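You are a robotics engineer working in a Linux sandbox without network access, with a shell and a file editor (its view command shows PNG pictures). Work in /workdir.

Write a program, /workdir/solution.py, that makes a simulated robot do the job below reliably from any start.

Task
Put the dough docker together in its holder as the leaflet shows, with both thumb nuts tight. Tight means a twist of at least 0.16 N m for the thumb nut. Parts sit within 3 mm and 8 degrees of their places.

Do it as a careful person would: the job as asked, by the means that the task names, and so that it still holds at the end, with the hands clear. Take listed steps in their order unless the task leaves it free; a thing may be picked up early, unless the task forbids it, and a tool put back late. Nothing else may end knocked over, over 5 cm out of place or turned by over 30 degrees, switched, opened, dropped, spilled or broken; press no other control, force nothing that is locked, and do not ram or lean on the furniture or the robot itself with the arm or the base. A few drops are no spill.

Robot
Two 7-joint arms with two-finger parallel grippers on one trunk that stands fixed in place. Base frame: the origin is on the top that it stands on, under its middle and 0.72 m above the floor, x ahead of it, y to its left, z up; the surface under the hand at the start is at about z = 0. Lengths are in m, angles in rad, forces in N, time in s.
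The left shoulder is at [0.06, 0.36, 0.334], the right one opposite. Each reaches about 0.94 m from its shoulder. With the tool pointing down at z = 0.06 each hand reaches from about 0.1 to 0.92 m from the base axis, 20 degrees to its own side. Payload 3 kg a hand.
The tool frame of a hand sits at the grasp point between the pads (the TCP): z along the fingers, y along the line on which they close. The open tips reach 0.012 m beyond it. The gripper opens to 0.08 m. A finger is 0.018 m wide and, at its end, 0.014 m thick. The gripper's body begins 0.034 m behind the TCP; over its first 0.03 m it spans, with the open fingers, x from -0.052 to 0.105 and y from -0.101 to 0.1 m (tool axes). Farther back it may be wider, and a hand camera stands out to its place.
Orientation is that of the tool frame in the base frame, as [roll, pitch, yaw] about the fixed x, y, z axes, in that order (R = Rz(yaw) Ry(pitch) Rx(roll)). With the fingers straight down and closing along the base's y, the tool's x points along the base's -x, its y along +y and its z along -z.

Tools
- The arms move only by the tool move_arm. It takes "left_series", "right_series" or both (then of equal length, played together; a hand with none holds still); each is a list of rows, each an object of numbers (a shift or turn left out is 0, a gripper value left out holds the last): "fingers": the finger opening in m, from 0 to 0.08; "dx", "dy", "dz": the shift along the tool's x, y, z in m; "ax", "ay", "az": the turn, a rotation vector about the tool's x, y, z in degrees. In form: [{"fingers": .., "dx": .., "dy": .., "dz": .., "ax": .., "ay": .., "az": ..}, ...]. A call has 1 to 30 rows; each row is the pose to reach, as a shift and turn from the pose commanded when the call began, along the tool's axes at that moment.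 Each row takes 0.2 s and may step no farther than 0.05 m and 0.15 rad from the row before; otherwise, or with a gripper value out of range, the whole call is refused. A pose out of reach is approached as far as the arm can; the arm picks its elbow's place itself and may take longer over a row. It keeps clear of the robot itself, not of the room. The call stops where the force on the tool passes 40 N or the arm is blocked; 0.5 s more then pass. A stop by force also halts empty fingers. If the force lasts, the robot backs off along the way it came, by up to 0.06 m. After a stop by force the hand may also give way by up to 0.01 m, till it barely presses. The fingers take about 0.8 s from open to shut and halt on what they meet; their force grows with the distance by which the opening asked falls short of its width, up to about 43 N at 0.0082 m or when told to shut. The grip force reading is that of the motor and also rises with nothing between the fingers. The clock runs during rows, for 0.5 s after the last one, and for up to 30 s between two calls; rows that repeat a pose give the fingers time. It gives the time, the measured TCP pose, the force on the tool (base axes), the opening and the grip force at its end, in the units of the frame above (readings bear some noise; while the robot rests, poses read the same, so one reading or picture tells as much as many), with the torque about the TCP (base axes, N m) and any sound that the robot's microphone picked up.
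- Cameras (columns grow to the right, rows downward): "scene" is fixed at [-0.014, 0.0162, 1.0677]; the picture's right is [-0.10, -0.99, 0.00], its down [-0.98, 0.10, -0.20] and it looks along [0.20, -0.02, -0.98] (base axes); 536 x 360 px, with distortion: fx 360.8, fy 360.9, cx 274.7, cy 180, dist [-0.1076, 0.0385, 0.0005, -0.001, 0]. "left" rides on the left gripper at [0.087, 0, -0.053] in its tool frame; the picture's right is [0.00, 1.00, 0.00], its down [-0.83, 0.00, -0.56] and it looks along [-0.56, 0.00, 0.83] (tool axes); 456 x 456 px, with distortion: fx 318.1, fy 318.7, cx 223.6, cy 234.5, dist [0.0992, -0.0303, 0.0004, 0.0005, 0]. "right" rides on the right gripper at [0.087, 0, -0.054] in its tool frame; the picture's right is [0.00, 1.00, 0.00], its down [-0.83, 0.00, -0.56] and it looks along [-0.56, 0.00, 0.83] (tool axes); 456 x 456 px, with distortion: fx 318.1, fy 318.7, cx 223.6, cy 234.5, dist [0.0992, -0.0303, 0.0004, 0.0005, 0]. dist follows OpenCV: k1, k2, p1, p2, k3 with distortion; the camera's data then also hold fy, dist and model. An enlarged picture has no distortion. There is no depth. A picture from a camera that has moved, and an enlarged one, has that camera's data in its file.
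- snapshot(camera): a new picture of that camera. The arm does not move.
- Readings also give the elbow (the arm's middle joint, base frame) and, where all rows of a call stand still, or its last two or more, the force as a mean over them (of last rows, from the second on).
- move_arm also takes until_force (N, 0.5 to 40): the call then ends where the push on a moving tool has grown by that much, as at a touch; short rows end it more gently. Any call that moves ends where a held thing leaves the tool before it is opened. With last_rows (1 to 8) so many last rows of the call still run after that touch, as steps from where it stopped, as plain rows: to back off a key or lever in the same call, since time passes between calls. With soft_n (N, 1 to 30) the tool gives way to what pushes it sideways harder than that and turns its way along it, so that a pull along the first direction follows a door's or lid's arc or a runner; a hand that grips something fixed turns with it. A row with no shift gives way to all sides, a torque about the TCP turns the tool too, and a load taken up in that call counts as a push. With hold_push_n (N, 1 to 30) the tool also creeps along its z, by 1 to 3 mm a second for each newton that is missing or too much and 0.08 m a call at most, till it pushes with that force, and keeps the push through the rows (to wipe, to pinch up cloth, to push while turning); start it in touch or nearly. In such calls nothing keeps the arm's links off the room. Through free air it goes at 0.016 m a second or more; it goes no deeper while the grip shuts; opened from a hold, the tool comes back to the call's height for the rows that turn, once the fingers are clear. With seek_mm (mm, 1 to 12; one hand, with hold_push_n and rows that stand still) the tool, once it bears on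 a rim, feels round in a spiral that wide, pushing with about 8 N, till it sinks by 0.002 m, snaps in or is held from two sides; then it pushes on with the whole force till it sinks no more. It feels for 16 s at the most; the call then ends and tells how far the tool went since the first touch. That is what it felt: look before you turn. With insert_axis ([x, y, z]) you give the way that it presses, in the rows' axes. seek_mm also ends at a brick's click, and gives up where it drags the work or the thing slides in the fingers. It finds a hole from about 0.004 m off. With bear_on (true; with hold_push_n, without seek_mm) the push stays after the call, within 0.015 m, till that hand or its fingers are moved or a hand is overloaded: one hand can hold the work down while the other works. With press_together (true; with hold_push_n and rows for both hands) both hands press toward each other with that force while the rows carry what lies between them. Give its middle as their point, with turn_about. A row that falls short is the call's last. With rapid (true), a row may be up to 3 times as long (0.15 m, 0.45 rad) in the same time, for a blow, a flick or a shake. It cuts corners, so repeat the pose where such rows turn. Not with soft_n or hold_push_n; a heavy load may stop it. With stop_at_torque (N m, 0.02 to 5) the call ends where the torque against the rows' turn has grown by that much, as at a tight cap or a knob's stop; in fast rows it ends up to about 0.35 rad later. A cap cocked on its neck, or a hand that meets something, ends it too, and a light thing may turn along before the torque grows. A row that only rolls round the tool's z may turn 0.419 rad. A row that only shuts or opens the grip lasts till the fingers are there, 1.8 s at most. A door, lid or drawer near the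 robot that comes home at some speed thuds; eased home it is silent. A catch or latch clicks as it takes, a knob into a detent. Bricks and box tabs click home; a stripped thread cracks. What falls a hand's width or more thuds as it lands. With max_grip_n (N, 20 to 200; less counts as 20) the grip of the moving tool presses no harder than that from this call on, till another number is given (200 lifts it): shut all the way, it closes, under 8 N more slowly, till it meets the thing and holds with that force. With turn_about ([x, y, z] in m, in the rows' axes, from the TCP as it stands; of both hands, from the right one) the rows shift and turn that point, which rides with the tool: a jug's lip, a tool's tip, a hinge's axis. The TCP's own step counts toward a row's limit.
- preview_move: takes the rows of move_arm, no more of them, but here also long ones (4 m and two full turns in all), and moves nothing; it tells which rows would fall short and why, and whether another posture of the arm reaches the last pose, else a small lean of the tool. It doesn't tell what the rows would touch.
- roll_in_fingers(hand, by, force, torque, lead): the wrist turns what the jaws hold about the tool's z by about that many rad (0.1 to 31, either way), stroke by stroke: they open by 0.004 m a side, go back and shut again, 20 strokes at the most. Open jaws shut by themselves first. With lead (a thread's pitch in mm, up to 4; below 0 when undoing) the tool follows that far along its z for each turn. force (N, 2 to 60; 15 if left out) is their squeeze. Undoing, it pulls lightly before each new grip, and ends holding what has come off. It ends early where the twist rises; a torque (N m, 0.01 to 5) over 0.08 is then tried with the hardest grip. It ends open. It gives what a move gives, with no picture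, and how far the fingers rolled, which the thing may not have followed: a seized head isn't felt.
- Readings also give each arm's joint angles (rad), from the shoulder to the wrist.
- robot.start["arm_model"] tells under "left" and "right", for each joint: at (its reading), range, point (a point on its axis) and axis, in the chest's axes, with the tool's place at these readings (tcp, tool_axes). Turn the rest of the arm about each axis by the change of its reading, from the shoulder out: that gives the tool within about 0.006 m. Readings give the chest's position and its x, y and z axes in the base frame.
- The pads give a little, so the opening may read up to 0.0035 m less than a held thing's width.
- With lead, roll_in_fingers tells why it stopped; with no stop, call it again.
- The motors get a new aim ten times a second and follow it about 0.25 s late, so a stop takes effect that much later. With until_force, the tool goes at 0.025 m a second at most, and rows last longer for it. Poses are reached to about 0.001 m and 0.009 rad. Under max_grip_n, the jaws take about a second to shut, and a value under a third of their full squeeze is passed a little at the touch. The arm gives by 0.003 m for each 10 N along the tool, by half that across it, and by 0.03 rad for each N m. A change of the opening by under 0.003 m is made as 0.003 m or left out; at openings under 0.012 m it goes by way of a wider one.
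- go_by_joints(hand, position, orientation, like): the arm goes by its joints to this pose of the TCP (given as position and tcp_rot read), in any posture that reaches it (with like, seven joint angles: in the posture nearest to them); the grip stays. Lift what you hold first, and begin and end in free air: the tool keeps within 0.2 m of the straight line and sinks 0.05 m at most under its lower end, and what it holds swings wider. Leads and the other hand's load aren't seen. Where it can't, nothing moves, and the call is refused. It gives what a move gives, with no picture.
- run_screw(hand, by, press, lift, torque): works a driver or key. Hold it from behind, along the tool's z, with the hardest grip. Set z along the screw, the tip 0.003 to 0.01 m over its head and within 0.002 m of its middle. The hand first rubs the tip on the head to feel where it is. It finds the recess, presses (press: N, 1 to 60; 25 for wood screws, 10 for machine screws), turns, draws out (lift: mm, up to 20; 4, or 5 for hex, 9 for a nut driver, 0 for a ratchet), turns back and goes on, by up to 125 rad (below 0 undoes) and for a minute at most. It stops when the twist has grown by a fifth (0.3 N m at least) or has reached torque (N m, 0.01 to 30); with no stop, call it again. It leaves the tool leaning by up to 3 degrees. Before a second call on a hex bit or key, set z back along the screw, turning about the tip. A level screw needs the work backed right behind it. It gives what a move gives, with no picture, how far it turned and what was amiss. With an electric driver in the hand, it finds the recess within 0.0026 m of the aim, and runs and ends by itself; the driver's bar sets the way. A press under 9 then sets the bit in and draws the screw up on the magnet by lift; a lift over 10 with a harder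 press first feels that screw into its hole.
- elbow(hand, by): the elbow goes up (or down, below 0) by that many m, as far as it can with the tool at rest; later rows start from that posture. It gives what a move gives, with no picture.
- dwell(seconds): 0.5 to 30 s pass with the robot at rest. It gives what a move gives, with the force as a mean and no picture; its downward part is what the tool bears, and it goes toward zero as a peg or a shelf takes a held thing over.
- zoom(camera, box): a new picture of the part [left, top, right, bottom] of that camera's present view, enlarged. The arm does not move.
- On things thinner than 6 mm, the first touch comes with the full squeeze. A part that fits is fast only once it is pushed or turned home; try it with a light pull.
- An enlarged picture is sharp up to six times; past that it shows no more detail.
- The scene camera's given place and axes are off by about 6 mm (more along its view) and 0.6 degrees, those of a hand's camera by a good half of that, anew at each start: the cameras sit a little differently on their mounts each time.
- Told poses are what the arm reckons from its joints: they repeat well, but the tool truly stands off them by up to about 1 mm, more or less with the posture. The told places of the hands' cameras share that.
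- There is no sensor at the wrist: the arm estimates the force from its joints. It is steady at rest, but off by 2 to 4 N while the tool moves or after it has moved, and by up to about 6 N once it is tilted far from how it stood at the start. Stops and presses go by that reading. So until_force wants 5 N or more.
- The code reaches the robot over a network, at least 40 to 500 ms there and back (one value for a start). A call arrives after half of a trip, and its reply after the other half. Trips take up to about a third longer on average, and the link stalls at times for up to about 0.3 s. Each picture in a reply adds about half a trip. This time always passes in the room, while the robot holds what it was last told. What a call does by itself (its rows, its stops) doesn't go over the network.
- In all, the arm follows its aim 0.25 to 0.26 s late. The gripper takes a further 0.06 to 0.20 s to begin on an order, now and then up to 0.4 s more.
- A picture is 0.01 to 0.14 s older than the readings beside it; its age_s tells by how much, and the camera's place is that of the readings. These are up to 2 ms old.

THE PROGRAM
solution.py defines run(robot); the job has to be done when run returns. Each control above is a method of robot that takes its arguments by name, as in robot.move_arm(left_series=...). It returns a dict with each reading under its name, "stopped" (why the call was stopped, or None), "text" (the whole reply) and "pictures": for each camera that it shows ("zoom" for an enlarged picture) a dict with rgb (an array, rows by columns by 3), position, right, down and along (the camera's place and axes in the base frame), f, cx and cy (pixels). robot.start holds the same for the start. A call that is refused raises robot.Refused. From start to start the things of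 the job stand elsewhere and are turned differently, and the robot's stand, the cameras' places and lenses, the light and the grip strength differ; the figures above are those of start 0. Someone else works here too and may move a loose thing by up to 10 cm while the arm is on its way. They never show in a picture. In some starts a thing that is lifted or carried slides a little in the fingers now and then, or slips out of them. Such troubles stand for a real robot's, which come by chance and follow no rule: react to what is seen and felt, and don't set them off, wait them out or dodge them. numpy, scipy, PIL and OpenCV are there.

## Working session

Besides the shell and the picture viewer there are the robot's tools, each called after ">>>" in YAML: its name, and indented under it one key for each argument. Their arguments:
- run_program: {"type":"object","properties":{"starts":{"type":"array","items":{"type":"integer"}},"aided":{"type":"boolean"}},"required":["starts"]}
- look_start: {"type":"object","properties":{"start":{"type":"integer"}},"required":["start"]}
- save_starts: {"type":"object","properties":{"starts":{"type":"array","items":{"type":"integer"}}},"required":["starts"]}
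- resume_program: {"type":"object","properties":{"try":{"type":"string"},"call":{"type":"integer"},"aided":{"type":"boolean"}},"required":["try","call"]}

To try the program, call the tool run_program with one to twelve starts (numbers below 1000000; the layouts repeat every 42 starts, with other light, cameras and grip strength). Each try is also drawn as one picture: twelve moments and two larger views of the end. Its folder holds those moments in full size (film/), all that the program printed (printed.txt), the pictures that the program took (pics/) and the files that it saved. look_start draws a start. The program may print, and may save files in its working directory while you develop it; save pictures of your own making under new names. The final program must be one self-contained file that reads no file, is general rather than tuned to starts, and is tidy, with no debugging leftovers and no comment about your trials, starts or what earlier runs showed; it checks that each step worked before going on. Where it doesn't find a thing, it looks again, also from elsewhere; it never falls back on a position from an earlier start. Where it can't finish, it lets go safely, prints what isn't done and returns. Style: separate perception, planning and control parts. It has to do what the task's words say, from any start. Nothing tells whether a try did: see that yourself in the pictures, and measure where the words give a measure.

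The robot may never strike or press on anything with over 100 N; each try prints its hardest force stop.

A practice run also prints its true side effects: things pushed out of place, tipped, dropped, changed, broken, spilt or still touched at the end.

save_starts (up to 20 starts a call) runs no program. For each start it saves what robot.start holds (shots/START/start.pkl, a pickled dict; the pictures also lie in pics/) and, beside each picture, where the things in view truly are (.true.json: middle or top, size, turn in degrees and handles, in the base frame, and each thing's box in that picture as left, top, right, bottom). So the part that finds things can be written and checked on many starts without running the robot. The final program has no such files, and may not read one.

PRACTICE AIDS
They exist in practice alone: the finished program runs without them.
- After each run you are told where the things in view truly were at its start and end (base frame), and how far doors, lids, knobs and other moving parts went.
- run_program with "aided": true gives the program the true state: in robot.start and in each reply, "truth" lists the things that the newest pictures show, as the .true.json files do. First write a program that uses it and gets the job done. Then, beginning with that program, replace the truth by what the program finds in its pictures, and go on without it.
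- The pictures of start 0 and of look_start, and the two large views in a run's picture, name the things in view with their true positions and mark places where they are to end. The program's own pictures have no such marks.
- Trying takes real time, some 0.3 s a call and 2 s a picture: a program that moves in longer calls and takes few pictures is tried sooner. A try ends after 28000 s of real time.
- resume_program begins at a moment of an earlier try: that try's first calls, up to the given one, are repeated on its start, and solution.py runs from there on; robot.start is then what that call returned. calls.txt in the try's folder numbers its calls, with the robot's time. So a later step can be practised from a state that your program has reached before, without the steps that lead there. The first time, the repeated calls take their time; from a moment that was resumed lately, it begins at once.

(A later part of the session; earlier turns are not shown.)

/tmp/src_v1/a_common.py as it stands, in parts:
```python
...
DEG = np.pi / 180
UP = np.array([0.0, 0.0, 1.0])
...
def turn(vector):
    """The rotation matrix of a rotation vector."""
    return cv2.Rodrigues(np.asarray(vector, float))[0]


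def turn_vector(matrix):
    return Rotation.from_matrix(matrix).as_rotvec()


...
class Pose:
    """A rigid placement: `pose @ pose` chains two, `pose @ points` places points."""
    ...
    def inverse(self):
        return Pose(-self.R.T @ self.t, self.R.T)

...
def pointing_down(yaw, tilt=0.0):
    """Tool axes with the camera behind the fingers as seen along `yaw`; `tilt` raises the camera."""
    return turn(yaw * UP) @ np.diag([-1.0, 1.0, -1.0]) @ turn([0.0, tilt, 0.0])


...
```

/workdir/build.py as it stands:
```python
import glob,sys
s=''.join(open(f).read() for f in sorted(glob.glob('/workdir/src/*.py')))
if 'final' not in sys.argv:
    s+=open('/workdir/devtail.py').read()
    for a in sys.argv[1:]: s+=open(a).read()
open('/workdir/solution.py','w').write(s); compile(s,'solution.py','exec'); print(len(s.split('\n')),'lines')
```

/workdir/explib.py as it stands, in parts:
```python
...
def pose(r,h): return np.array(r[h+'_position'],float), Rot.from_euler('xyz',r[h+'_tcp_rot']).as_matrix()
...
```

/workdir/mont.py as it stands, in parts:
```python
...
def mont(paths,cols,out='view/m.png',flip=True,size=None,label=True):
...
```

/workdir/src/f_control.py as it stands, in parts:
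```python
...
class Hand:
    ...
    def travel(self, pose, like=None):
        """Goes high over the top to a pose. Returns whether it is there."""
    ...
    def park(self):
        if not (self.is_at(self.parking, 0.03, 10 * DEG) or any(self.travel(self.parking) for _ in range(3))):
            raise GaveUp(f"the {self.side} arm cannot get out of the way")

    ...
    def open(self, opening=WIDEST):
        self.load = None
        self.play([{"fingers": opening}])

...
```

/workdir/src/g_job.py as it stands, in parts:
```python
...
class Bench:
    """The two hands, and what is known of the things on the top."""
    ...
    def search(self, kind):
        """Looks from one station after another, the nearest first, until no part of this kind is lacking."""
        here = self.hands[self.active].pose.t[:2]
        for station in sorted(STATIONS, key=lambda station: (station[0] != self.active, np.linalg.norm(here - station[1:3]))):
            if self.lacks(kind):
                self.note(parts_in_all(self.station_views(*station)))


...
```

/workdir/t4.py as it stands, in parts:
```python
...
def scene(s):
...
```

```bash
cd /workdir && sed -n 917,934p runs/021_start21/dev.log | cut -c1-260; echo; sed -n 547,612p runs/021_start34/dev.log | cut -c1-300; cat mont.py
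```

```text
1152.0 >> put_on ['nut', 0]
1152.0 >> best_way []
1152.0 << best_way nut [119.0, -141.3, 16.0] y-0.0 l0.0 -> left [123.0, -141.3, 19.9] h-0.0 t30.0 o38 w26 cost 1.11 None
1171.3 #639 move l [282.8, 19.7, 280.4] h-34.9 t-0.1 w80.0 F [-0.2, -0.2, -1.3] Mz -0.08 q [0.94, -0.36, 0.05, 2.6, 0.02, 0.9, 0.36]   
1173.0 #640 go_b l [151.2, -141.9, 280.2] h-0.1 t29.9 w80.0 F [0.2, 0.4, 0.3] Mz -0.01 q [1.04, 0.05, 0.2, 2.16, 0.52, 1.18, 0.97]   
1178.2 #642 move l [141.8, -141.8, 49.5] h0.3 t30.2 w37.1 F [0.4, -1.8, 0.9] Mz 0.05 q [1.0, 0.51, 0.3, 2.21, 0.58, 0.69, 0.77]   
1178.2 #643 fit nut 0.44 [119.7, -141.0, 17.1] y-2.6 l0.1 d [0.1, 0.5, 1.1]
1180.2 #644 move l [152.4, -140.3, 279.8] h0.2 t30.0 w37.1 F [-0.5, -0.7, 0.7] Mz 0.02 q [0.93, 0.04, 0.3, 2.16, 0.52, 1.18, 0.97]   
1181.6 #645 move l [152.8, -140.1, 280.1] h0.2 t30.2 w79.6 F [-0.2, -0.5, 0.3] Mz 0.04 q [0.93, 0.04, 0.3, 2.16, 0.52, 1.18, 0.97]   
1181.6 news [('nut', 0.93, '[119.3, -141.8, 16.0] y-0.3 l0.0')] gone []
1181.6 >> best_way []
1181.6 << best_way nut [119.3, -141.8, 16.0] y-0.3 l0.0 -> left [123.3, -141.8, 19.9] h-0.0 t30.0 o38 w26 cost 1.11 None
1200.2 #647 go_b l [152.8, -141.9, 279.9] h0.2 t30.2 w79.6 F [-0.1, -0.1, 0.3] Mz -0.05 q [0.93, 0.05, 0.3, 2.16, 0.52, 1.18, 0.97]   
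1205.5 #649 move l [141.2, -141.1, 49.7] h-0.0 t29.9 w39.4 F [-0.9, -0.4, 1.2] Mz 0.08 q [1.0, 0.51, 0.3, 2.22, 0.59, 0.68, 0.77]   
1205.5 #650 fit nut 0.42 [119.9, -141.2, 17.3] y-1.0 l0.0 d [0.4, 0.5, 1.3]
1207.5 #651 move l [152.6, -141.9, 280.6] h-0.0 t29.7 w39.4 F [-0.2, -0.5, 1.2] Mz -0.05 q [0.94, 0.04, 0.3, 2.16, 0.52, 1.17, 0.97]   
1208.7 #652 move l [151.9, -142.7, 280.1] h-0.1 t29.7 w79.6 F [0.1, -0.1, 0.6] Mz -0.08 q [0.94, 0.05, 0.3, 2.16, 0.52, 1.17, 0.97]   
1208.7 news [('nut', 0.92, '[119.3, -141.8, 16.0] y0.1 l0.0')] gone []

 610.4 >> put_on ['spacer', 0, 0.0]
 610.4 >> best_way []
 610.4 << best_way spacer [152.7, -287.4, 10.0] y-0.0 l0.0 -> left [157.3, -282.8, 16.2] h-135.0 t-25.0 o34 w22 cost 2.57 None
 617.2 #376 move r [278.5, -31.8, 279.9] h-14.3 t0.2 w80.0 F [0.9, -0.6, -0.9] Mz -0.14 q [0.87, -0.4, 0.11, 2.62, 0.05, 0.93, 1.19]   
 623.2 #377 go_b r [-179.8, -775.5, 479.7] h-120.0 t0.1 w80.0 F [-0.4, 0.2, 0.9] Mz 0.12 q [-1.98, -0.26, -0.1, 1.97, -0.03, 1.43, 0.02]   
 623.2 #378 go_by_joints REFUSED it found no way there; nothing moved
 627.3 #379 go_b l [602.7, 542.1, 376.5] h-11.4 t-9.1 w80.0 F [-0.4, 1.6, -0.7] Mz -0.01 q [-0.65, -0.0, 0.28, 1.98, 0.18, 1.08, -0.64]   
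 630.3 #380 go_b l [173.7, -264.9, 280.4] h-135.3 t-24.9 w80.0 F [-0.7, 0.2, -1.6] Mz 0.09 q [0.85, 0.25, 0.5, 2.0, 0.38, 0.73, -1.3]   
 636.3 #382 move l [165.6, -273.6, 46.2] h-134.9 t-25.1 w34.0 F [0.1, -0.1, -1.4] Mz 0.11 q [0.94, 0.74, 0.44, 1.98, 0.34, 0.29, -1.42]   
 636.3 #383 fit spacer 0.91 [152.1, -286.7, 10.1] y-0.3 l0.3 d [2.3, 0.7, 0.1]
 637.6 #384 move l [163.6, -274.5, 37.4] h-134.9 t-24.9 w34.0 F [0.4, 0.6, -0.4] Mz 0.13 q [0.96, 0.76, 0.44, 1.97, 0.34, 0.27, -1.42] {'until_force': 8}  
 639.4 #385 move l [174.8, -263.5, 279.9] h-134.8 t-24.9 w34.0 F [-0.4, 0.7, -1.4] Mz 0.01 q [0.81, 0.25, 0.55, 2.01, 0.37, 0.72, -1.28]   
 640.6 #386 move l [174.8, -263.6, 280.0] h-134.8 t-24.9 w79.8 F [-0.2, 0.5, -1.2] Mz 0.01 q [0.81, 0.25, 0.55, 2.01, 0.37, 0.72, -1.28]   
 640.6 >> best_way []
 640.6 << best_way spacer [150.9, -286.3, 10.0] y-0.0 l0.0 -> left [155.4, -281.7, 16.2] h-135.0 t-25.0 o34 w22 cost 2.62 None
 646.5 #388 go_b l [173.0, -264.1, 279.8] h-134.8 t-24.9 w79.8 F [0.4, 0.5, -0.7] Mz 0.0 q [0.81, 0.25, 0.55, 2.01, 0.37, 0.72, -1.28]   
 651.8 #390 move l [164.1, -270.5, 46.8] h-135.5 t-25.1 w34.4 F [1.4, 1.4, -0.7] Mz 0.01 q [0.94, 0.73, 0.45, 1.99, 0.35, 0.3, -1.43]   
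 651.8 #391 fit spacer 0.92 [152.4, -286.9, 10.0] y-0.1 l0.3 d [1.6, -0.5, -0.0]
 653.1 #392 move l [164.9, -275.8, 38.3] h-135.0 t-24.9 w34.4 F [0.8, 0.7, -0.8] Mz 0.09 q [0.96, 0.76, 0.43, 1.96, 0.34, 0.28, -1.42] {'until_force': 8}  
 654.9 #393 move l [174.7, -264.4, 279.8] h-135.0 t-24.8 w34.4 F [-0.2, -0.2, -2.5] Mz 0.04 q [0.82, 0.25, 0.54, 2.0, 0.37, 0.72, -1.28]   
 656.3 #394 move l [174.9, -264.9, 279.6] h-135.0 t-24.9 w79.8 F [-0.4, 0.4, -1.6] Mz 0.05 q [0.81, 0.25, 0.54, 2.0, 0.37, 0.72, -1.29]   
 656.3 >> best_way []
 656.3 << best_way spacer [150.7, -286.1, 10.0] y-0.0 l0.0 -> left [144.8, -262.9, 16.2] h-150.0 t-25.0 o80 w22 cost 2.82 None
 662.1 #396 go_b l [166.6, -250.3, 279.9] h-149.8 t-24.9 w79.8 F [1.4, -1.0, -1.1] Mz -0.13 q [0.9, 0.24, 0.44, 1.98, 0.42, 0.87, -1.56]   
 667.3 #398 move l [156.1, -255.3, 46.5] h-150.3 t-25.2 w79.8 F [2.5, 0.9, -0.9] Mz 0.02 q [0.96, 0.7, 0.41, 1.98, 0.41, 0.44, -1.71]   
 667.3 #399 fit spacer 0.92 [152.3, -286.8, 9.7] y-0.3 l0.3 d [1.1, -0.8, -0.3]
 669.0 #400 move l [153.4, -259.9, 32.4] h-149.8 t-25.2 w79.8 F [-0.2, 0.8, -0.8] Mz 0.18 q [0.98, 0.74, 0.41, 1.96, 0.4, 0.41, -1.7] {'until_force': 8}  
 670.8 #401 move l [167.8, -251.4, 279.6] h-149.8 t-25.1 w79.8 F [0.3, 0.4, -1.7] Mz -0.04 q [0.89, 0.25, 0.44, 1.97, 0.42, 0.87, -1.56]   
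 671.5 #402 move l [167.9, -251.7, 279.4] h-149.8 t-25.2 w79.8 F [0.0, 0.6, -1.5] Mz -0.02 q [0.89, 0.25, 0.44, 1.97, 0.42, 0.87, -1.56]   
 671.5 >> best_way []
 671.5 << best_way spacer [151.1, -286.1, 10.0] y-0.0 l0.0 -> left [144.4, -263.4, 16.4] h30.0 t44.0 o80 w22 cost 2.83 None
 681.1 #404 go_b l [189.4, -237.5, 280.3] h30.0 t44.2 w79.8 F [-0.2, 0.5, -1.8] Mz 0.24 q [0.75, 0.25, 0.47, 2.01, 0.83, 0.96, 1.2]   
 686.8 #406 move l [170.1, -248.6, 45.7] h29.8 t43.9 w79.8 F [1.1, 1.2, -0.4] Mz 0.2 q [0.8, 0.76, 0.5, 1.95, 0.86, 0.58, 0.93]   
 686.8 #407 fit spacer 0.91 [151.8, -286.3, 10.0] y0.1 l0.1 d [-0.3, 0.2, -0.0]
 688.9 #408 move l [157.2, -256.8, 30.6] h29.9 t43.8 w79.8 F [0.3, 0.6, -1.0] Mz 0.15 q [0.83, 0.81, 0.5, 1.92, 0.86, 0.54, 0.93] {'until_force': 8}  
 690.9 #409 move l [190.4, -236.2, 279.9] h30.2 t43.7 w79.8 F [-0.1, -0.7, -2.0] Mz 0.07 q [0.7, 0.26, 0.52, 2.02, 0.8, 0.95, 1.22]   
 691.6 #410 move l [190.5, -236.4, 279.5] h30.1 t43.8 w79.8 F [-0.2, -0.9, -1.8] Mz 0.06 q [0.7, 0.26, 0.52, 2.02, 0.81, 0.95, 1.22]   
 691.6 >> best_way []
 691.6 << best_way spacer [151.9, -286.7, 10.0] y-0.2 l0.0 -> left [172.7, -298.4, 16.2] h-135.0 t-25.0 o80 w22 cost 2.88 None
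 701.3 #412 go_b l [190.9, -280.6, 279.9] h-134.9 t-25.0 w79.8 F [-0.2, -0.5, -1.4] Mz 0.03 q [0.84, 0.31, 0.5, 1.92, 0.34, 0.75, -1.28]   
 706.5 #414 move l [180.5, -288.5, 46.4] h-135.1 t-25.0 w79.8 F [1.0, 1.0, 0.6] Mz 0.19 q [0.95, 0.77, 0.42, 1.9, 0.32, 0.34, -1.41]   
 706.5 #415 fit spacer 0.92 [152.4, -286.7, 10.2] y0.4 l0.3 d [1.9, -0.3, 0.2]
 708.3 #416 move l [178.5, -292.9, 30.6] h-135.1 t-25.0 w79.8 F [1.1, -1.0, 0.7] Mz 0.09 q [0.96, 0.81, 0.41, 1.87, 0.31, 0.32, -1.41] {'until_force': 8}  
 710.0 #417 move l [191.3, -279.2, 280.8] h-135.1 t-24.9 w79.8 F [0.7, -0.2, -1.7] Mz -0.03 q [0.85, 0.3, 0.49, 1.92, 0.35, 0.76, -1.29]   
 710.8 #418 move l [191.2, -279.4, 280.4] h-135.0 t-25.0 w79.8 F [0.9, -0.3, -1.6] Mz 0.0 q [0.85, 0.3, 0.49, 1.92, 0.35, 0.76, -1.29]   
 710.8 >> best_way []
 710.8 << best_way spacer [150.9, -286.5, 10.0] y0.1 l0.0 -> left [171.0, -298.8, 16.4] h45.0 t44.0 o80 w22 cost 3.10 None
 720.4 #420 go_b l [207.5, -262.3, 280.5] h45.1 t44.2 w79.8 F [1.6, 0.7, -0.9] Mz 0.02 q [0.76, 0.26, 0.49, 2.02, 0.91, 0.75, 1.35]   
 726.1 #422 move l [192.7, -278.0, 45.6] h44.9 t43.7 w79.8 F [1.5, 1.3, -0.4] Mz 0.1 q [0.82, 0.8, 0.52, 1.9, 1.02, 0.41, 0.99]   
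 726.1 #423 fit spacer 0.93 [151.4, -286.3, 10.2] y-0.5 l0.1 d [-0.2, 0.7, 0.2]
 728.2 #424 move l [181.7, -288.8, 31.1] h45.0 t44.1 w79.8 F [0.9, 0.0, -0.4] Mz -0.03 q [0.84, 0.85, 0.53, 1.86, 1.03, 0.38, 0.98] {'until_force': 8}  
 730.1 #425 move l [208.7, -261.2, 280.2] h45.1 t44.0 w79.8 F [1.4, 0.0, -1.4] Mz -0.03 q [0.73, 0.26, 0.52, 2.03, 0.9, 0.74, 1.36]   
 730.9 #426 move l [208.7, -261.5, 279.9] h45.0 t44.1 w79.8 F [1.3, 0.0, -1.5] Mz -0.06 q [0.73, 0.26, 0.52, 2.03, 0.9, 0.74, 1.35]   
 730.9 >> best_way []
 730.9 << best_way spacer [151.8, -286.8, 10.0] y0.0 l0.0 -> left [121.2, -223.6, 17.0] h30.0 t40.0 o80 w80 cost 0.11 [ 0.01000043 -0.01732026  0.        ]
 749.8 #428 go_b l [160.1, -201.3, 280.5] h30.1 t39.9 w79.8 F [1.1, -0.2, -2.1] Mz 0.04 q [0.71, 0.11, 0.54, 2.17, 0.83, 0.91, 1.23]   
 749.8 >> slide []
 751.5 #430 move l [160.0, -201.3, 280.3] h30.1 t39.9 w79.8 F [1.2, -0.3, -1.7] Mz 0.05 q [0.71, 0.11, 0.54, 2.17, 0.83, 0.91, 1.23]   
 756.6 #431 move l [131.7, -217.6, 31.9] h29.9 t40.0 w79.8 F [0.8, -0.8, -0.7] Mz -0.01 q [0.85, 0.71, 0.51, 2.08, 0.94, 0.45, 0.89]   
 758.0 #432 move l [121.6, -222.8, 17.3] h29.9 t40.0 w79.8 F [0.4, -0.3, -0.9] Mz -0.14 q [0.87, 0.76, 0.52, 2.06, 0.95, 0.42, 0.88] {'until_force': 8}  
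 759.2 #433 move l [125.7, -230.8, 17.2] h29.9 t40.0 w79.8 F [0.1, 0.0, -0.9] Mz 0.03 q [0.88, 0.77, 0.5, 2.03, 0.93, 0.43, 0.9] {'until_force': 12}  
 760.0 #434 move l [124.1, -226.8, 16.9] h30.0 t40.0 w79.8 F [0.4, -1.0, -1.5] Mz -0.06 q [0.87, 0.76, 0.51, 2.04, 0.94, 0.42, 0.89]   
 760.0 << slide 
 762.0 #435 move l [163.5, -204.8, 279.6] h30.0 t39.8 w79.8 F [0.6, -0.6, -2.9] Mz 0.04 q [0.74, 0.13, 0.51, 2.15, 0.82, 0.92, 1.23]   
 762.7 #436 move l [163.3, -205.0, 279.9] h29.9 t40.0 w79.8 F [0.7, -0.6, -2.8] Mz 0.06 q [0.74, 0.13, 0.51, 2.15, 0.82, 0.92, 1.23]   
 762.7 >> best_way []
import sys,cv2,numpy as np,os
def mont(paths,cols,out='view/m.png',flip=True,size=None,label=True):
    ims=[]
    for p in paths:
        im=cv2.imread(p) if isinstance(p,str) else p
        if flip: im=im[::-1,::-1]
        im=np.ascontiguousarray(im)
        if size: im=cv2.resize(im,(size,int(size*im.shape[0]/im.shape[1])),interpolation=cv2.INTER_AREA if size<im.shape[1] else cv2.INTER_CUBIC)
        if label and isinstance(p,str): cv2.putText(im,os.path.basename(p)[:-4],(3,14),0,0.5,(0,255,255),1)
        ims.append(im)
    H=max(i.shape[0] for i in ims); W=max(i.shape[1] for i in ims)
    ims=[np.pad(i,((0,H-i.shape[0]),(0,W-i.shape[1]),(0,0))) for i in ims]
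    while len(ims)%cols: ims.append(np.zeros_like(ims[0]))
    cv2.imwrite(out,np.vstack([np.hstack(ims[r*cols:r*cols+cols]) for r in range(len(ims)//cols)]))
if __name__=='__main__':
    d=sys.argv[1]; cols=int(sys.argv[2])
    mont([os.path.join(d,n+'.png') for n in sys.argv[3:]],cols,size=int(os.environ.get('SZ',0)) or None,flip=not os.environ.get('NF'))
```

```bash
cd /workdir && sed -n 380,388p runs/021_start34/calls.txt | cut -c1-300; cat hook_look.py | head -40; python3 mont.py runs/021_start34/film 4 $(ls runs/021_start34/film | sed 's/.png//' | head -0) 2>/dev/null; ls runs/021_start34/film runs/021_start34 | head -40
```

```text
380 630.4 s zoom
381 636.3 s move_arm
382 636.4 s zoom
383 637.6 s move_arm
384 639.4 s move_arm
385 640.6 s move_arm
386 640.6 s zoom
387 646.5 s go_by_joints
388 646.6 s zoom

def run(robot):
    robot = _Spy(robot); b = Bench(robot)
    for side, s in (("left", 1), ("right", -1)):
        h = b.hands[side]; sh = upright(h.model.points[0] * (1, 1, 0), 65 * DEG * s)
        h.travel(sh @ Pose((0.376, 0, 0.48), pointing_down(0)))
        for yaw in (65, 100, 140):
            h.move(Pose(h.pose.t, pointing_down(yaw * DEG * s, -25 * DEG))); h.look_wide()
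runs/021_start34:
bench.pkl
calls.txt
dev.log
film
film.png
pics
printed.txt
solution.py
v

runs/021_start34/film:
00_0s.png
01_35s.png
02_61s.png
03_132s.png
04_169s.png
05_245s.png
06_313s.png
07_433s.png
08_543s.png
09_759s.png
10_904s.png
11_1060s.png
```

```bash
cd /workdir && python3 -c "
from mont import mont
mont(['runs/021_start21/v/0643.jpg','runs/021_start21/v/0650.jpg'],2,flip=False)
"
```

```text
(no output)
```

View /workdir/view/m.png

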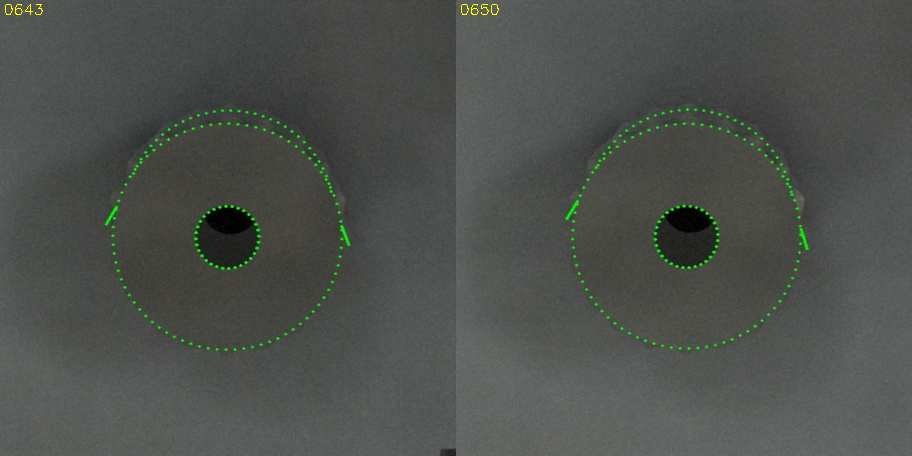

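```bash
cd /workdir && cat > hook_pv.py <<'EOF'

def run(robot):
    import pickle
    print({k: type(v).__name__ for k, v in robot.start.items()})
    r = robot.dwell(seconds=0.5)
    P = Pose(r["left_position"], Rotation.from_euler("xyz", r["left_tcp_rot"]).as_matrix())
    rows = [dict(dz=0.005 * i) for i in range(1, 8)]
    print(robot.preview_move(left_series=rows)["text"])
    r = robot.move_arm(left_series=rows, until_force=8)
    print(r["text"])
    r = robot.snapshot(camera="scene")
    r = robot.snapshot(camera="left")
EOF
python3 build.py hook_pv.py
```

```text
1942 lines
```

>>> resume_program:
  try: "021_start34"
  call: 381
  aided: true

```text
start 34: the program ran to its end; ended at 639 s after 5 calls; force stops 0; side effects: none; picture: runs/022_start34/film.png
truly, at the start (base frame, m): brass collar middle [0.274, -0.223, 0.005], turned -66.0 degrees; pin wheel middle [0.444, 0.073, 0.005], turned -4.0 degrees; red spacer middle [0.152, -0.287, 0.005], turned -3.0 degrees; pin wheel middle [0.28, 0.22, 0.005], turned 7.0 degrees; red spacer middle [0.302, -0.29, 0.005], turned 26.0 degrees; pin wheel middle [0.352, 0.095, 0.005], turned 133.0 degrees; red spacer middle [0.363, -0.106, 0.005], turned 26.0 degrees; pin wheel middle [0.237, 0.061, 0.005], turned 107.0 degrees; red spacer middle [0.262, 0.127, 0.005], turned -3.0 degrees; pin wheel middle [0.292, -0.14, 0.005], turned 24.0 degrees; red spacer middle [0.372, -0.228, 0.005], turned -62.0 degrees; pin wheel middle [0.472, 0.164, 0.005], turned 113.0 degrees; brass collar middle [0.147, 0.128, 0.005], turned 108.0 degrees; side plate middle [0.417, -0.332, 0.005], turned 165.0 degrees; thumb nut middle [0.451, -0.207, 0.008], turned -87.0 degrees; thumb nut middle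 [0.216, -0.173, 0.008], turned -108.0 degrees
truly, at the end (base frame, m): pin wheel middle [0.28, -0.03, 0.089], turned 79.0 degrees; red spacer middle [0.152, -0.287, 0.005], turned -3.0 degrees; pin wheel middle [0.28, -0.031, 0.108], turned -88.0 degrees; side plate middle [0.417, -0.332, 0.005], turned 165.0 degrees; thumb nut middle [0.451, -0.207, 0.008], turned -87.0 degrees; docker frame middle [0.373, -0.03, 0.086], turned -90.0 degrees
{'stopped': 'NoneType', 'text': 'str', 'time_s': 'float', 'left_position': 'list', 'left_tcp_rot': 'list', 'left_wrist_force': 'list', 'left_moment': 'list', 'left_grip_width': 'float', 'left_grip_force': 'float', 'left_joint angles': 'list', 'left_elbow': 'list', 'right_position': 'list', 'right_tcp_rot': 'list', 'right_wrist_force': 'list', 'right_moment': 'list', 'right_grip_width': 'float', 'right_grip_force': 'float', 'right_joint angles': 'list', 'right_elbow': 'list', "left joints allow a turn about the tool's z of": 'list', 'chest position': 'list', 'chest axes': 'list', 'truth': 'list', 'pictures': 'dict', 'arm_model': 'dict'}
left hand would fall short: row 2, 3, 4, 5, 6, 7 (row 2: the arm would meet the robot's body; short by 0.003 m and 0.0 rad; no clear posture reaches the last pose from here; it does with the tool turned by [-0.244, 0.017, 0.07] rad about the base axes)
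time_s: 638.5
left_position: [0.1636, -0.2751, 0.0396]
left_tcp_rot: [-3.142, 0.44, 0.787]
left_wrist_force: [0.1, -0.9, -0.1]
left_moment: [-0.08, 0.07, 0.03]
left_grip_width: 0.034
left_grip_force: 0.1
left_joint angles: [0.944, 0.756, 0.449, 1.972, 0.33, 0.274, -1.412]
left_elbow: [0.1901, 0.1202, 0.5129]
left hand out of reach, approached as far as the arm can: row 2 (row 2: the arm would meet the robot's body; short by 0.003 m and 0.0 rad)
right_position: [-0.1798, -0.7756, 0.4796]
right_tcp_rot: [-3.14, 0.0, 1.047]
right_wrist_force: [0.7, 0.3, 0.6]
right_moment: [-0.41, -0.14, 0.01]
right_grip_width: 0.08
right_grip_force: 0.1
right_joint angles: [-1.974, -0.257, -0.103, 1.97, -0.028, 1.428, 0.023]
right_elbow: [0.0519, -0.3561, 0.661]
left joints allow a turn about the tool's z of: [0.175, 0.0]
chest position: [-0.0001, 0.0001, 0.334]
chest axes: [[1.0, 0.0, 0.0], [0.0, 1.0, 0.0], [0.0, 0.0, 1.0]]
```

```bash
cd /workdir && ls runs/022_start34/pics; python3 -c "
import cv2
im=cv2.imread(sorted(__import__('glob').glob('runs/022_start34/pics/*scene.png'))[-1])
cv2.imwrite('view/m.png',cv2.resize(im,None,fx=2,fy=2,interpolation=cv2.INTER_CUBIC))"; cat t6.py | head -60
```

```text
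428_scene.json
428_scene.png
429_left.json
429_left.png
from dev import *
import re
def rebuild(run,start):
    log=open('runs/%s/dev.log'%run).read()
    b=Bench(FakeRobot(start))
    for side,t,r,f,y in re.findall(r'calibrate_camera (\w+) \[(.*?)\] \[(.*?)\] frame \[(.*?)\] y(\S+)',log):
        b.hands[side].mount=Pose(np.array(t.split(),float)*MM,turn(np.array(r.split(),float)*DEG))
        b.frame=upright(np.array(f.split(','),float)*MM,float(y)*DEG)
    if os.path.exists('runs/%s/bench.pkl'%run):
        d=pickle.load(open('runs/%s/bench.pkl'%run,'rb')); b.columns=cKDTree(d['columns']); b.parts=[Part(k,Pose(t,R),s) for k,t,R,s in d['parts']]; return b
    ns=sorted(int(f[-8:-4]) for f in glob.glob('runs/%s/v/*.pkl'%run))[:18]
    views=[loadv(run,n) for n in ns]
    for i,v in enumerate(views): v.camera=v.told@b.hands[STATIONS[i//3][0]].mount
    raised=np.vstack([raised_points(views[i:i+3]) for i in range(0,18,3)])
    known = robot_blocks(b.models.values()) + holder_blocks(b.frame, 0.0)
    b.note(parts_in_all(views))
    b.columns = cKDTree(columns_under(raised, known + [block_of(part) for part in b.parts if part.score > 0.8]))
    pickle.dump(dict(frame=(b.frame.t, b.frame.R), columns=b.columns.data, parts=[(p.kind, p.pose.t, p.pose.R, p.score) for p in b.parts]), open('runs/%s/bench.pkl'%run, "wb"))
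    return b
def topmap(b,extra=None):
    im=np.full((900,1400,3),255,np.uint8)
    P=lambda p:(int(700-p[1]*1000),int(800-p[0]*1000))
    C=b.columns.data; C=C[C[:,2]>0]
    for c in C[np.argsort(C[:,2])]:
        col=cv2.applyColorMap(np.uint8([[min(255,c[2]*900)]]),cv2.COLORMAP_JET)[0,0].tolist(); cv2.circle(im,P(c),3,col,-1)
    for p in b.parts: cv2.circle(im,P(p.pose.t),int(block_of(p).radius*1000),(0,0,0),1); cv2.putText(im,p.kind[:2],P(p.pose.t),0,.4,(0,0,0))
    for q in ((-0.044,-.039),(-0.044,.039),(.206,.039),(.206,-.039),(0,0),(.052,0)): cv2.circle(im,P(b.frame@np.array([*q,0])),3,(0,0,0),-1)
    return im
if __name__=='__main__':
    b=rebuild('015_start17',17)
    cv2.imwrite('view/m.png',topmap(b))
    part=min(b.parts,key=lambda p:np.linalg.norm(p.pose.t[:2]-(0.478,-0.038)))
    room=b.rooms(part)['right']
    for tilt in (0,14,30,-10,-25):
        poses=[grasp_pose(part,y,tilt*DEG) for y in grasp_yaws(part)]
        print(tilt,[np.round(room.around([backed_off(p,p.t[2]+r) for p in poses],HAND_BODY)*1e3).astype(int).tolist() for r in (0,0.15)])
```

View /workdir/runs/022_start34/film.png

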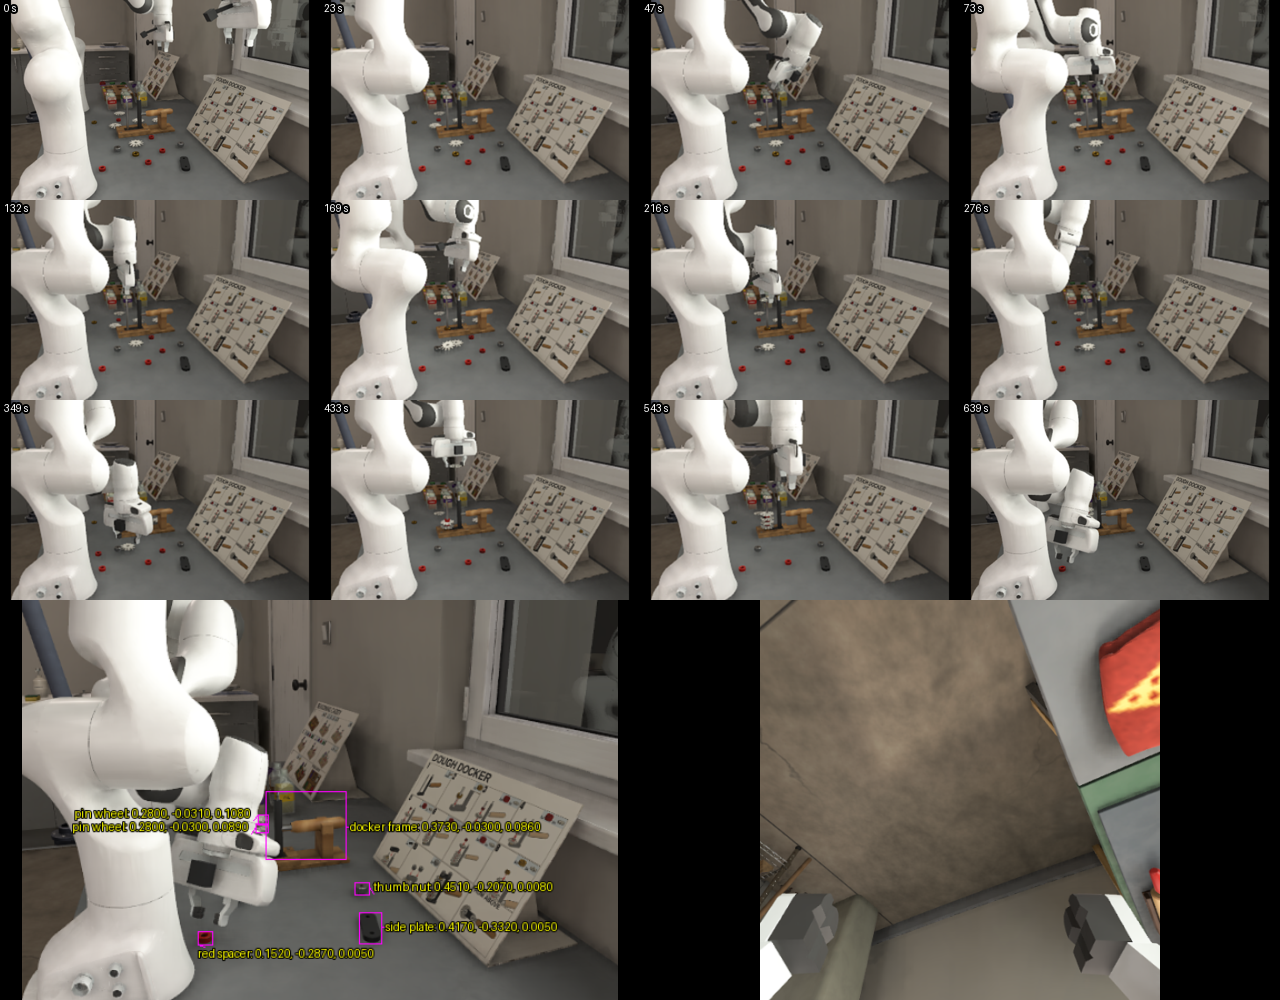

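```bash
cd /workdir && cat > hook_pv.py <<'EOF'

def run(robot):
    import re, json
    b = Bench(robot)
    h = b.hands["left"]; b.hands["right"].park()
    h.travel(Pose((0.28, -0.22, 0.32), pointing_down(0)))
    base = b.hands["right"].model.points[0] * (1, 1, 0)
    out = []
    def sweep(phi, rel, tilt, z, w=0.08, roll=0.0):
        d = turn(phi * DEG * UP)[:, 0]
        R = pointing_down((phi + rel) * DEG, tilt * DEG) @ turn([roll * DEG, 0, 0])
        rs = 0.235 - 0.005 * np.arange(28)
        poses = [Pose(base + 0.24 * d + 0.25 * UP, R), Pose(base + 0.24 * d + z * UP, R)] + [Pose(base + r * d + z * UP, R) for r in rs]
        rows = [h.pose.inverse() @ p for p in poses]
        rows = [dict(zip(("dx", "dy", "dz", "ax", "ay", "az"), map(float, np.r_[row.t, turn_vector(row.R) / DEG])), fingers=w) for row in rows]
        try: t = robot.preview_move(left_series=rows)["text"]
        except robot.Refused as e: t = "REF " + str(e)
        m = re.search(r"\(row (\d+): ([^;]*); short by ([\d.]+) m", t)
        if m:
            n = int(m.group(1)); r = (0.24, 0.24, *rs)[n - 1] + float(m.group(3))
            out.append((phi, rel, tilt, z, w, roll, n, round(r * 1e3), m.group(2)))
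        else: out.append((phi, rel, tilt, z, w, roll, 0, 0, t[:80]))
    for phi in (0, 38, 75, 110):
        for rel, tilt in ((0, 0), (0, 25), (0, 44), (0, 65), (0, 80), (180, 0), (180, -25), (180, -45), (-90, 0), (-45, 44), (-135, -25)):
            sweep(phi, rel, tilt, 0.016)
    for z in (0.0, 0.03, 0.05, 0.08, 0.12, 0.16, 0.2):
        for rel, tilt in ((0, 44), (180, -25), (0, 80)):
            sweep(38, rel, tilt, z)
    for w in (0.0, 0.04):
        for rel, tilt in ((0, 44), (180, -25), (-45, 44)):
            sweep(38, rel, tilt, 0.016, w)
    for roll in (-60, -40, -20, 20, 40, 60):
        sweep(38, -90, 0, 0.03, 0.08, roll)
    open("pv.txt", "w").write("\n".join(map(str, out)))
EOF
python3 build.py hook_pv.py
```

```text
1964 lines
```

>>> run_program:
  starts: [34]
  aided: true

```text
start 34: the program ran to its end; ended at 11 s after 79 calls; force stops 0; side effects: none; picture: runs/023_start34/film.png
truly, at the start (base frame, m): brass collar middle [0.274, -0.223, 0.005], turned -66.0 degrees; pin wheel middle [0.444, 0.073, 0.005], turned -4.0 degrees; red spacer middle [0.152, -0.287, 0.005], turned -3.0 degrees; pin wheel middle [0.28, 0.22, 0.005], turned 7.0 degrees; red spacer middle [0.302, -0.29, 0.005], turned 26.0 degrees; pin wheel middle [0.352, 0.095, 0.005], turned 133.0 degrees; red spacer middle [0.363, -0.106, 0.005], turned 26.0 degrees; pin wheel middle [0.237, 0.061, 0.005], turned 107.0 degrees; red spacer middle [0.262, 0.127, 0.005], turned -3.0 degrees; pin wheel middle [0.292, -0.14, 0.005], turned 24.0 degrees; red spacer middle [0.372, -0.228, 0.005], turned -62.0 degrees; pin wheel middle [0.472, 0.164, 0.005], turned 113.0 degrees; brass collar middle [0.147, 0.128, 0.005], turned 108.0 degrees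; side plate middle [0.417, -0.332, 0.005], turned 165.0 degrees; thumb nut middle [0.451, -0.207, 0.008], turned -87.0 degrees; thumb nut middle [0.216, -0.173, 0.008], turned -108.0 degrees
truly, at the end (base frame, m): brass collar middle [0.274, -0.223, 0.005], turned -66.0 degrees; pin wheel middle [0.444, 0.073, 0.005], turned -4.0 degrees; red spacer middle [0.152, -0.287, 0.005], turned -3.0 degrees; pin wheel middle [0.28, 0.22, 0.005], turned 7.0 degrees; red spacer middle [0.302, -0.29, 0.005], turned 26.0 degrees; pin wheel middle [0.352, 0.095, 0.005], turned 133.0 degrees; red spacer middle [0.363, -0.106, 0.005], turned 26.0 degrees; pin wheel middle [0.237, 0.061, 0.005], turned 107.0 degrees; red spacer middle [0.262, 0.127, 0.005], turned -3.0 degrees; pin wheel middle [0.292, -0.14, 0.005], turned 24.0 degrees; red spacer middle [0.372, -0.228, 0.005], turned -62.0 degrees; pin wheel middle [0.472, 0.164, 0.005], turned 113.0 degrees; brass collar middle [0.147, 0.128, 0.005], turned 108.0 degrees; side plate middle [0.417, -0.332, 0.005], turned 165.0 degrees; thumb nut middle [0.451, -0.207, 0.008], turned -87.0 degrees; thumb nut middle [0.216, -0.173, 0.008], turned -108.0 degrees
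```

```bash
cd /workdir && cat runs/023_start34/pv.txt
```

```text
(0, 0, 0, 0.016, 0.08, 0.0, 1, 273, 'the arm would meet the other arm')
(0, 0, 25, 0.016, 0.08, 0.0, 17, 172, "the arm would meet the robot's body")
(0, 0, 44, 0.016, 0.08, 0.0, 1, 256, 'the arm is stretched')
(0, 0, 65, 0.016, 0.08, 0.0, 1, 274, 'the arm is stretched')
(0, 0, 80, 0.016, 0.08, 0.0, 1, 284, 'the arm is stretched')
(0, 180, 0, 0.016, 0.08, 0.0, 1, 341, 'the arm would meet the other arm')
(0, 180, -25, 0.016, 0.08, 0.0, 1, 339, 'the arm would meet the other arm')
(0, 180, -45, 0.016, 0.08, 0.0, 1, 334, 'joint 7 at its end (1 is at the shoulder)')
(0, -90, 0, 0.016, 0.08, 0.0, 1, 290, 'the arm would meet the other arm')
(0, -45, 44, 0.016, 0.08, 0.0, 1, 303, 'the arm is stretched')
(0, -135, -25, 0.016, 0.08, 0.0, 22, 148, "the arm would meet the robot's body")
(38, 0, 0, 0.016, 0.08, 0.0, 8, 215, "the arm would meet the robot's body")
(38, 0, 25, 0.016, 0.08, 0.0, 16, 175, "the arm would meet the robot's body")
(38, 0, 44, 0.016, 0.08, 0.0, 23, 140, "the arm would meet the robot's body")
(38, 0, 65, 0.016, 0.08, 0.0, 0, 0, 'every row is in reach')
(38, 0, 80, 0.016, 0.08, 0.0, 0, 0, 'every row is in reach')
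(38, 180, 0, 0.016, 0.08, 0.0, 20, 158, "the arm would meet the robot's body")
(38, 180, -25, 0.016, 0.08, 0.0, 24, 134, "the arm would meet the robot's body")
(38, 180, -45, 0.016, 0.08, 0.0, 29, 111, "the arm would meet the robot's body")
(38, -90, 0, 0.016, 0.08, 0.0, 9, 209, "the arm would meet the robot's body")
(38, -45, 44, 0.016, 0.08, 0.0, 24, 137, "the arm would meet the robot's body")
(38, -135, -25, 0.016, 0.08, 0.0, 22, 146, "the arm would meet the robot's body")
(75, 0, 0, 0.016, 0.08, 0.0, 1, 296, "the arm would meet the robot's body")
(75, 0, 25, 0.016, 0.08, 0.0, 16, 174, "the arm would meet the robot's body")
(75, 0, 44, 0.016, 0.08, 0.0, 23, 139, "the arm would meet the robot's body")
(75, 0, 65, 0.016, 0.08, 0.0, 0, 0, 'every row is in reach')
(75, 0, 80, 0.016, 0.08, 0.0, 0, 0, 'every row is in reach')
(75, 180, 0, 0.016, 0.08, 0.0, 20, 157, "the arm would meet the robot's body")
(75, 180, -25, 0.016, 0.08, 0.0, 25, 132, "the arm would meet the robot's body")
(75, 180, -45, 0.016, 0.08, 0.0, 29, 109, "the arm would meet the robot's body")
(75, -90, 0, 0.016, 0.08, 0.0, 9, 208, "the arm would meet the robot's body")
(75, -45, 44, 0.016, 0.08, 0.0, 24, 137, "the arm would meet the robot's body")
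(75, -135, -25, 0.016, 0.08, 0.0, 2, 256, "the arm would meet the robot's body")
(110, 0, 0, 0.016, 0.08, 0.0, 1, 403, 'joint 1, 7 at its end (1 is at the shoulder)')
(110, 0, 25, 0.016, 0.08, 0.0, 1, 376, "the arm would meet the robot's body")
(110, 0, 44, 0.016, 0.08, 0.0, 1, 367, "the arm would meet the robot's body")
(110, 0, 65, 0.016, 0.08, 0.0, 1, 318, "the arm would meet the robot's body")
(110, 0, 80, 0.016, 0.08, 0.0, 1, 331, "the arm would meet the robot's body")
(110, 180, 0, 0.016, 0.08, 0.0, 2, 391, "the arm would meet the robot's body")
(110, 180, -25, 0.016, 0.08, 0.0, 1, 265, "the arm would meet the robot's body")
(110, 180, -45, 0.016, 0.08, 0.0, 1, 311, "the arm would meet the robot's body")
(110, -90, 0, 0.016, 0.08, 0.0, 1, 297, "the arm would meet the robot's body")
(110, -45, 44, 0.016, 0.08, 0.0, 1, 283, "the arm would meet the robot's body")
(110, -135, -25, 0.016, 0.08, 0.0, 1, 320, "the arm would meet the robot's body")
(38, 0, 44, 0.0, 0.08, 0.0, 23, 140, "the arm would meet the robot's body")
(38, 180, -25, 0.0, 0.08, 0.0, 24, 134, "the arm would meet the robot's body")
(38, 0, 80, 0.0, 0.08, 0.0, 0, 0, 'every row is in reach')
(38, 0, 44, 0.03, 0.08, 0.0, 23, 140, "the arm would meet the robot's body")
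(38, 180, -25, 0.03, 0.08, 0.0, 24, 134, "the arm would meet the robot's body")
(38, 0, 80, 0.03, 0.08, 0.0, 29, 111, "the arm would meet the robot's body")
(38, 0, 44, 0.05, 0.08, 0.0, 25, 132, "the arm would meet the robot's body")
(38, 180, -25, 0.05, 0.08, 0.0, 24, 134, "the arm would meet the robot's body")
(38, 0, 80, 0.05, 0.08, 0.0, 29, 111, "the arm would meet the robot's body")
(38, 0, 44, 0.08, 0.08, 0.0, 29, 113, "the arm would meet the robot's body")
(38, 180, -25, 0.08, 0.08, 0.0, 24, 133, "the arm would meet the robot's body")
(38, 0, 80, 0.08, 0.08, 0.0, 29, 111, "the arm would meet the robot's body")
(38, 0, 44, 0.12, 0.08, 0.0, 29, 112, "the arm would meet the robot's body")
(38, 180, -25, 0.12, 0.08, 0.0, 29, 111, "the arm would meet the robot's body")
(38, 0, 80, 0.12, 0.08, 0.0, 29, 111, "the arm would meet the robot's body")
(38, 0, 44, 0.16, 0.08, 0.0, 30, 103, "the arm would meet the robot's body")
(38, 180, -25, 0.16, 0.08, 0.0, 30, 103, "the arm would meet the robot's body")
(38, 0, 80, 0.16, 0.08, 0.0, 30, 107, "the arm would meet the robot's body")
(38, 0, 44, 0.2, 0.08, 0.0, 27, 121, 'the arm would meet the other arm')
(38, 180, -25, 0.2, 0.08, 0.0, 0, 0, 'every row is in reach')
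(38, 0, 80, 0.2, 0.08, 0.0, 0, 0, 'every row is in reach')
(38, 0, 44, 0.016, 0.0, 0.0, 23, 140, "the arm would meet the robot's body")
(38, 180, -25, 0.016, 0.0, 0.0, 24, 134, "the arm would meet the robot's body")
(38, -45, 44, 0.016, 0.0, 0.0, 24, 137, "the arm would meet the robot's body")
(38, 0, 44, 0.016, 0.04, 0.0, 23, 140, "the arm would meet the robot's body")
(38, 180, -25, 0.016, 0.04, 0.0, 24, 134, "the arm would meet the robot's body")
(38, -45, 44, 0.016, 0.04, 0.0, 24, 137, "the arm would meet the robot's body")
(38, -90, 0, 0.03, 0.08, -60, 1, 279, 'the arm would meet the other arm')
(38, -90, 0, 0.03, 0.08, -40, 1, 268, 'the arm would meet the other arm')
(38, -90, 0, 0.03, 0.08, -20, 3, 240, "the arm would meet the robot's body")
(38, -90, 0, 0.03, 0.08, 20, 14, 185, "the arm would meet the robot's body")
(38, -90, 0, 0.03, 0.08, 40, 20, 155, "the arm would meet the robot's body")
(38, -90, 0, 0.03, 0.08, 60, 22, 143, "the arm would meet the robot's body")
```

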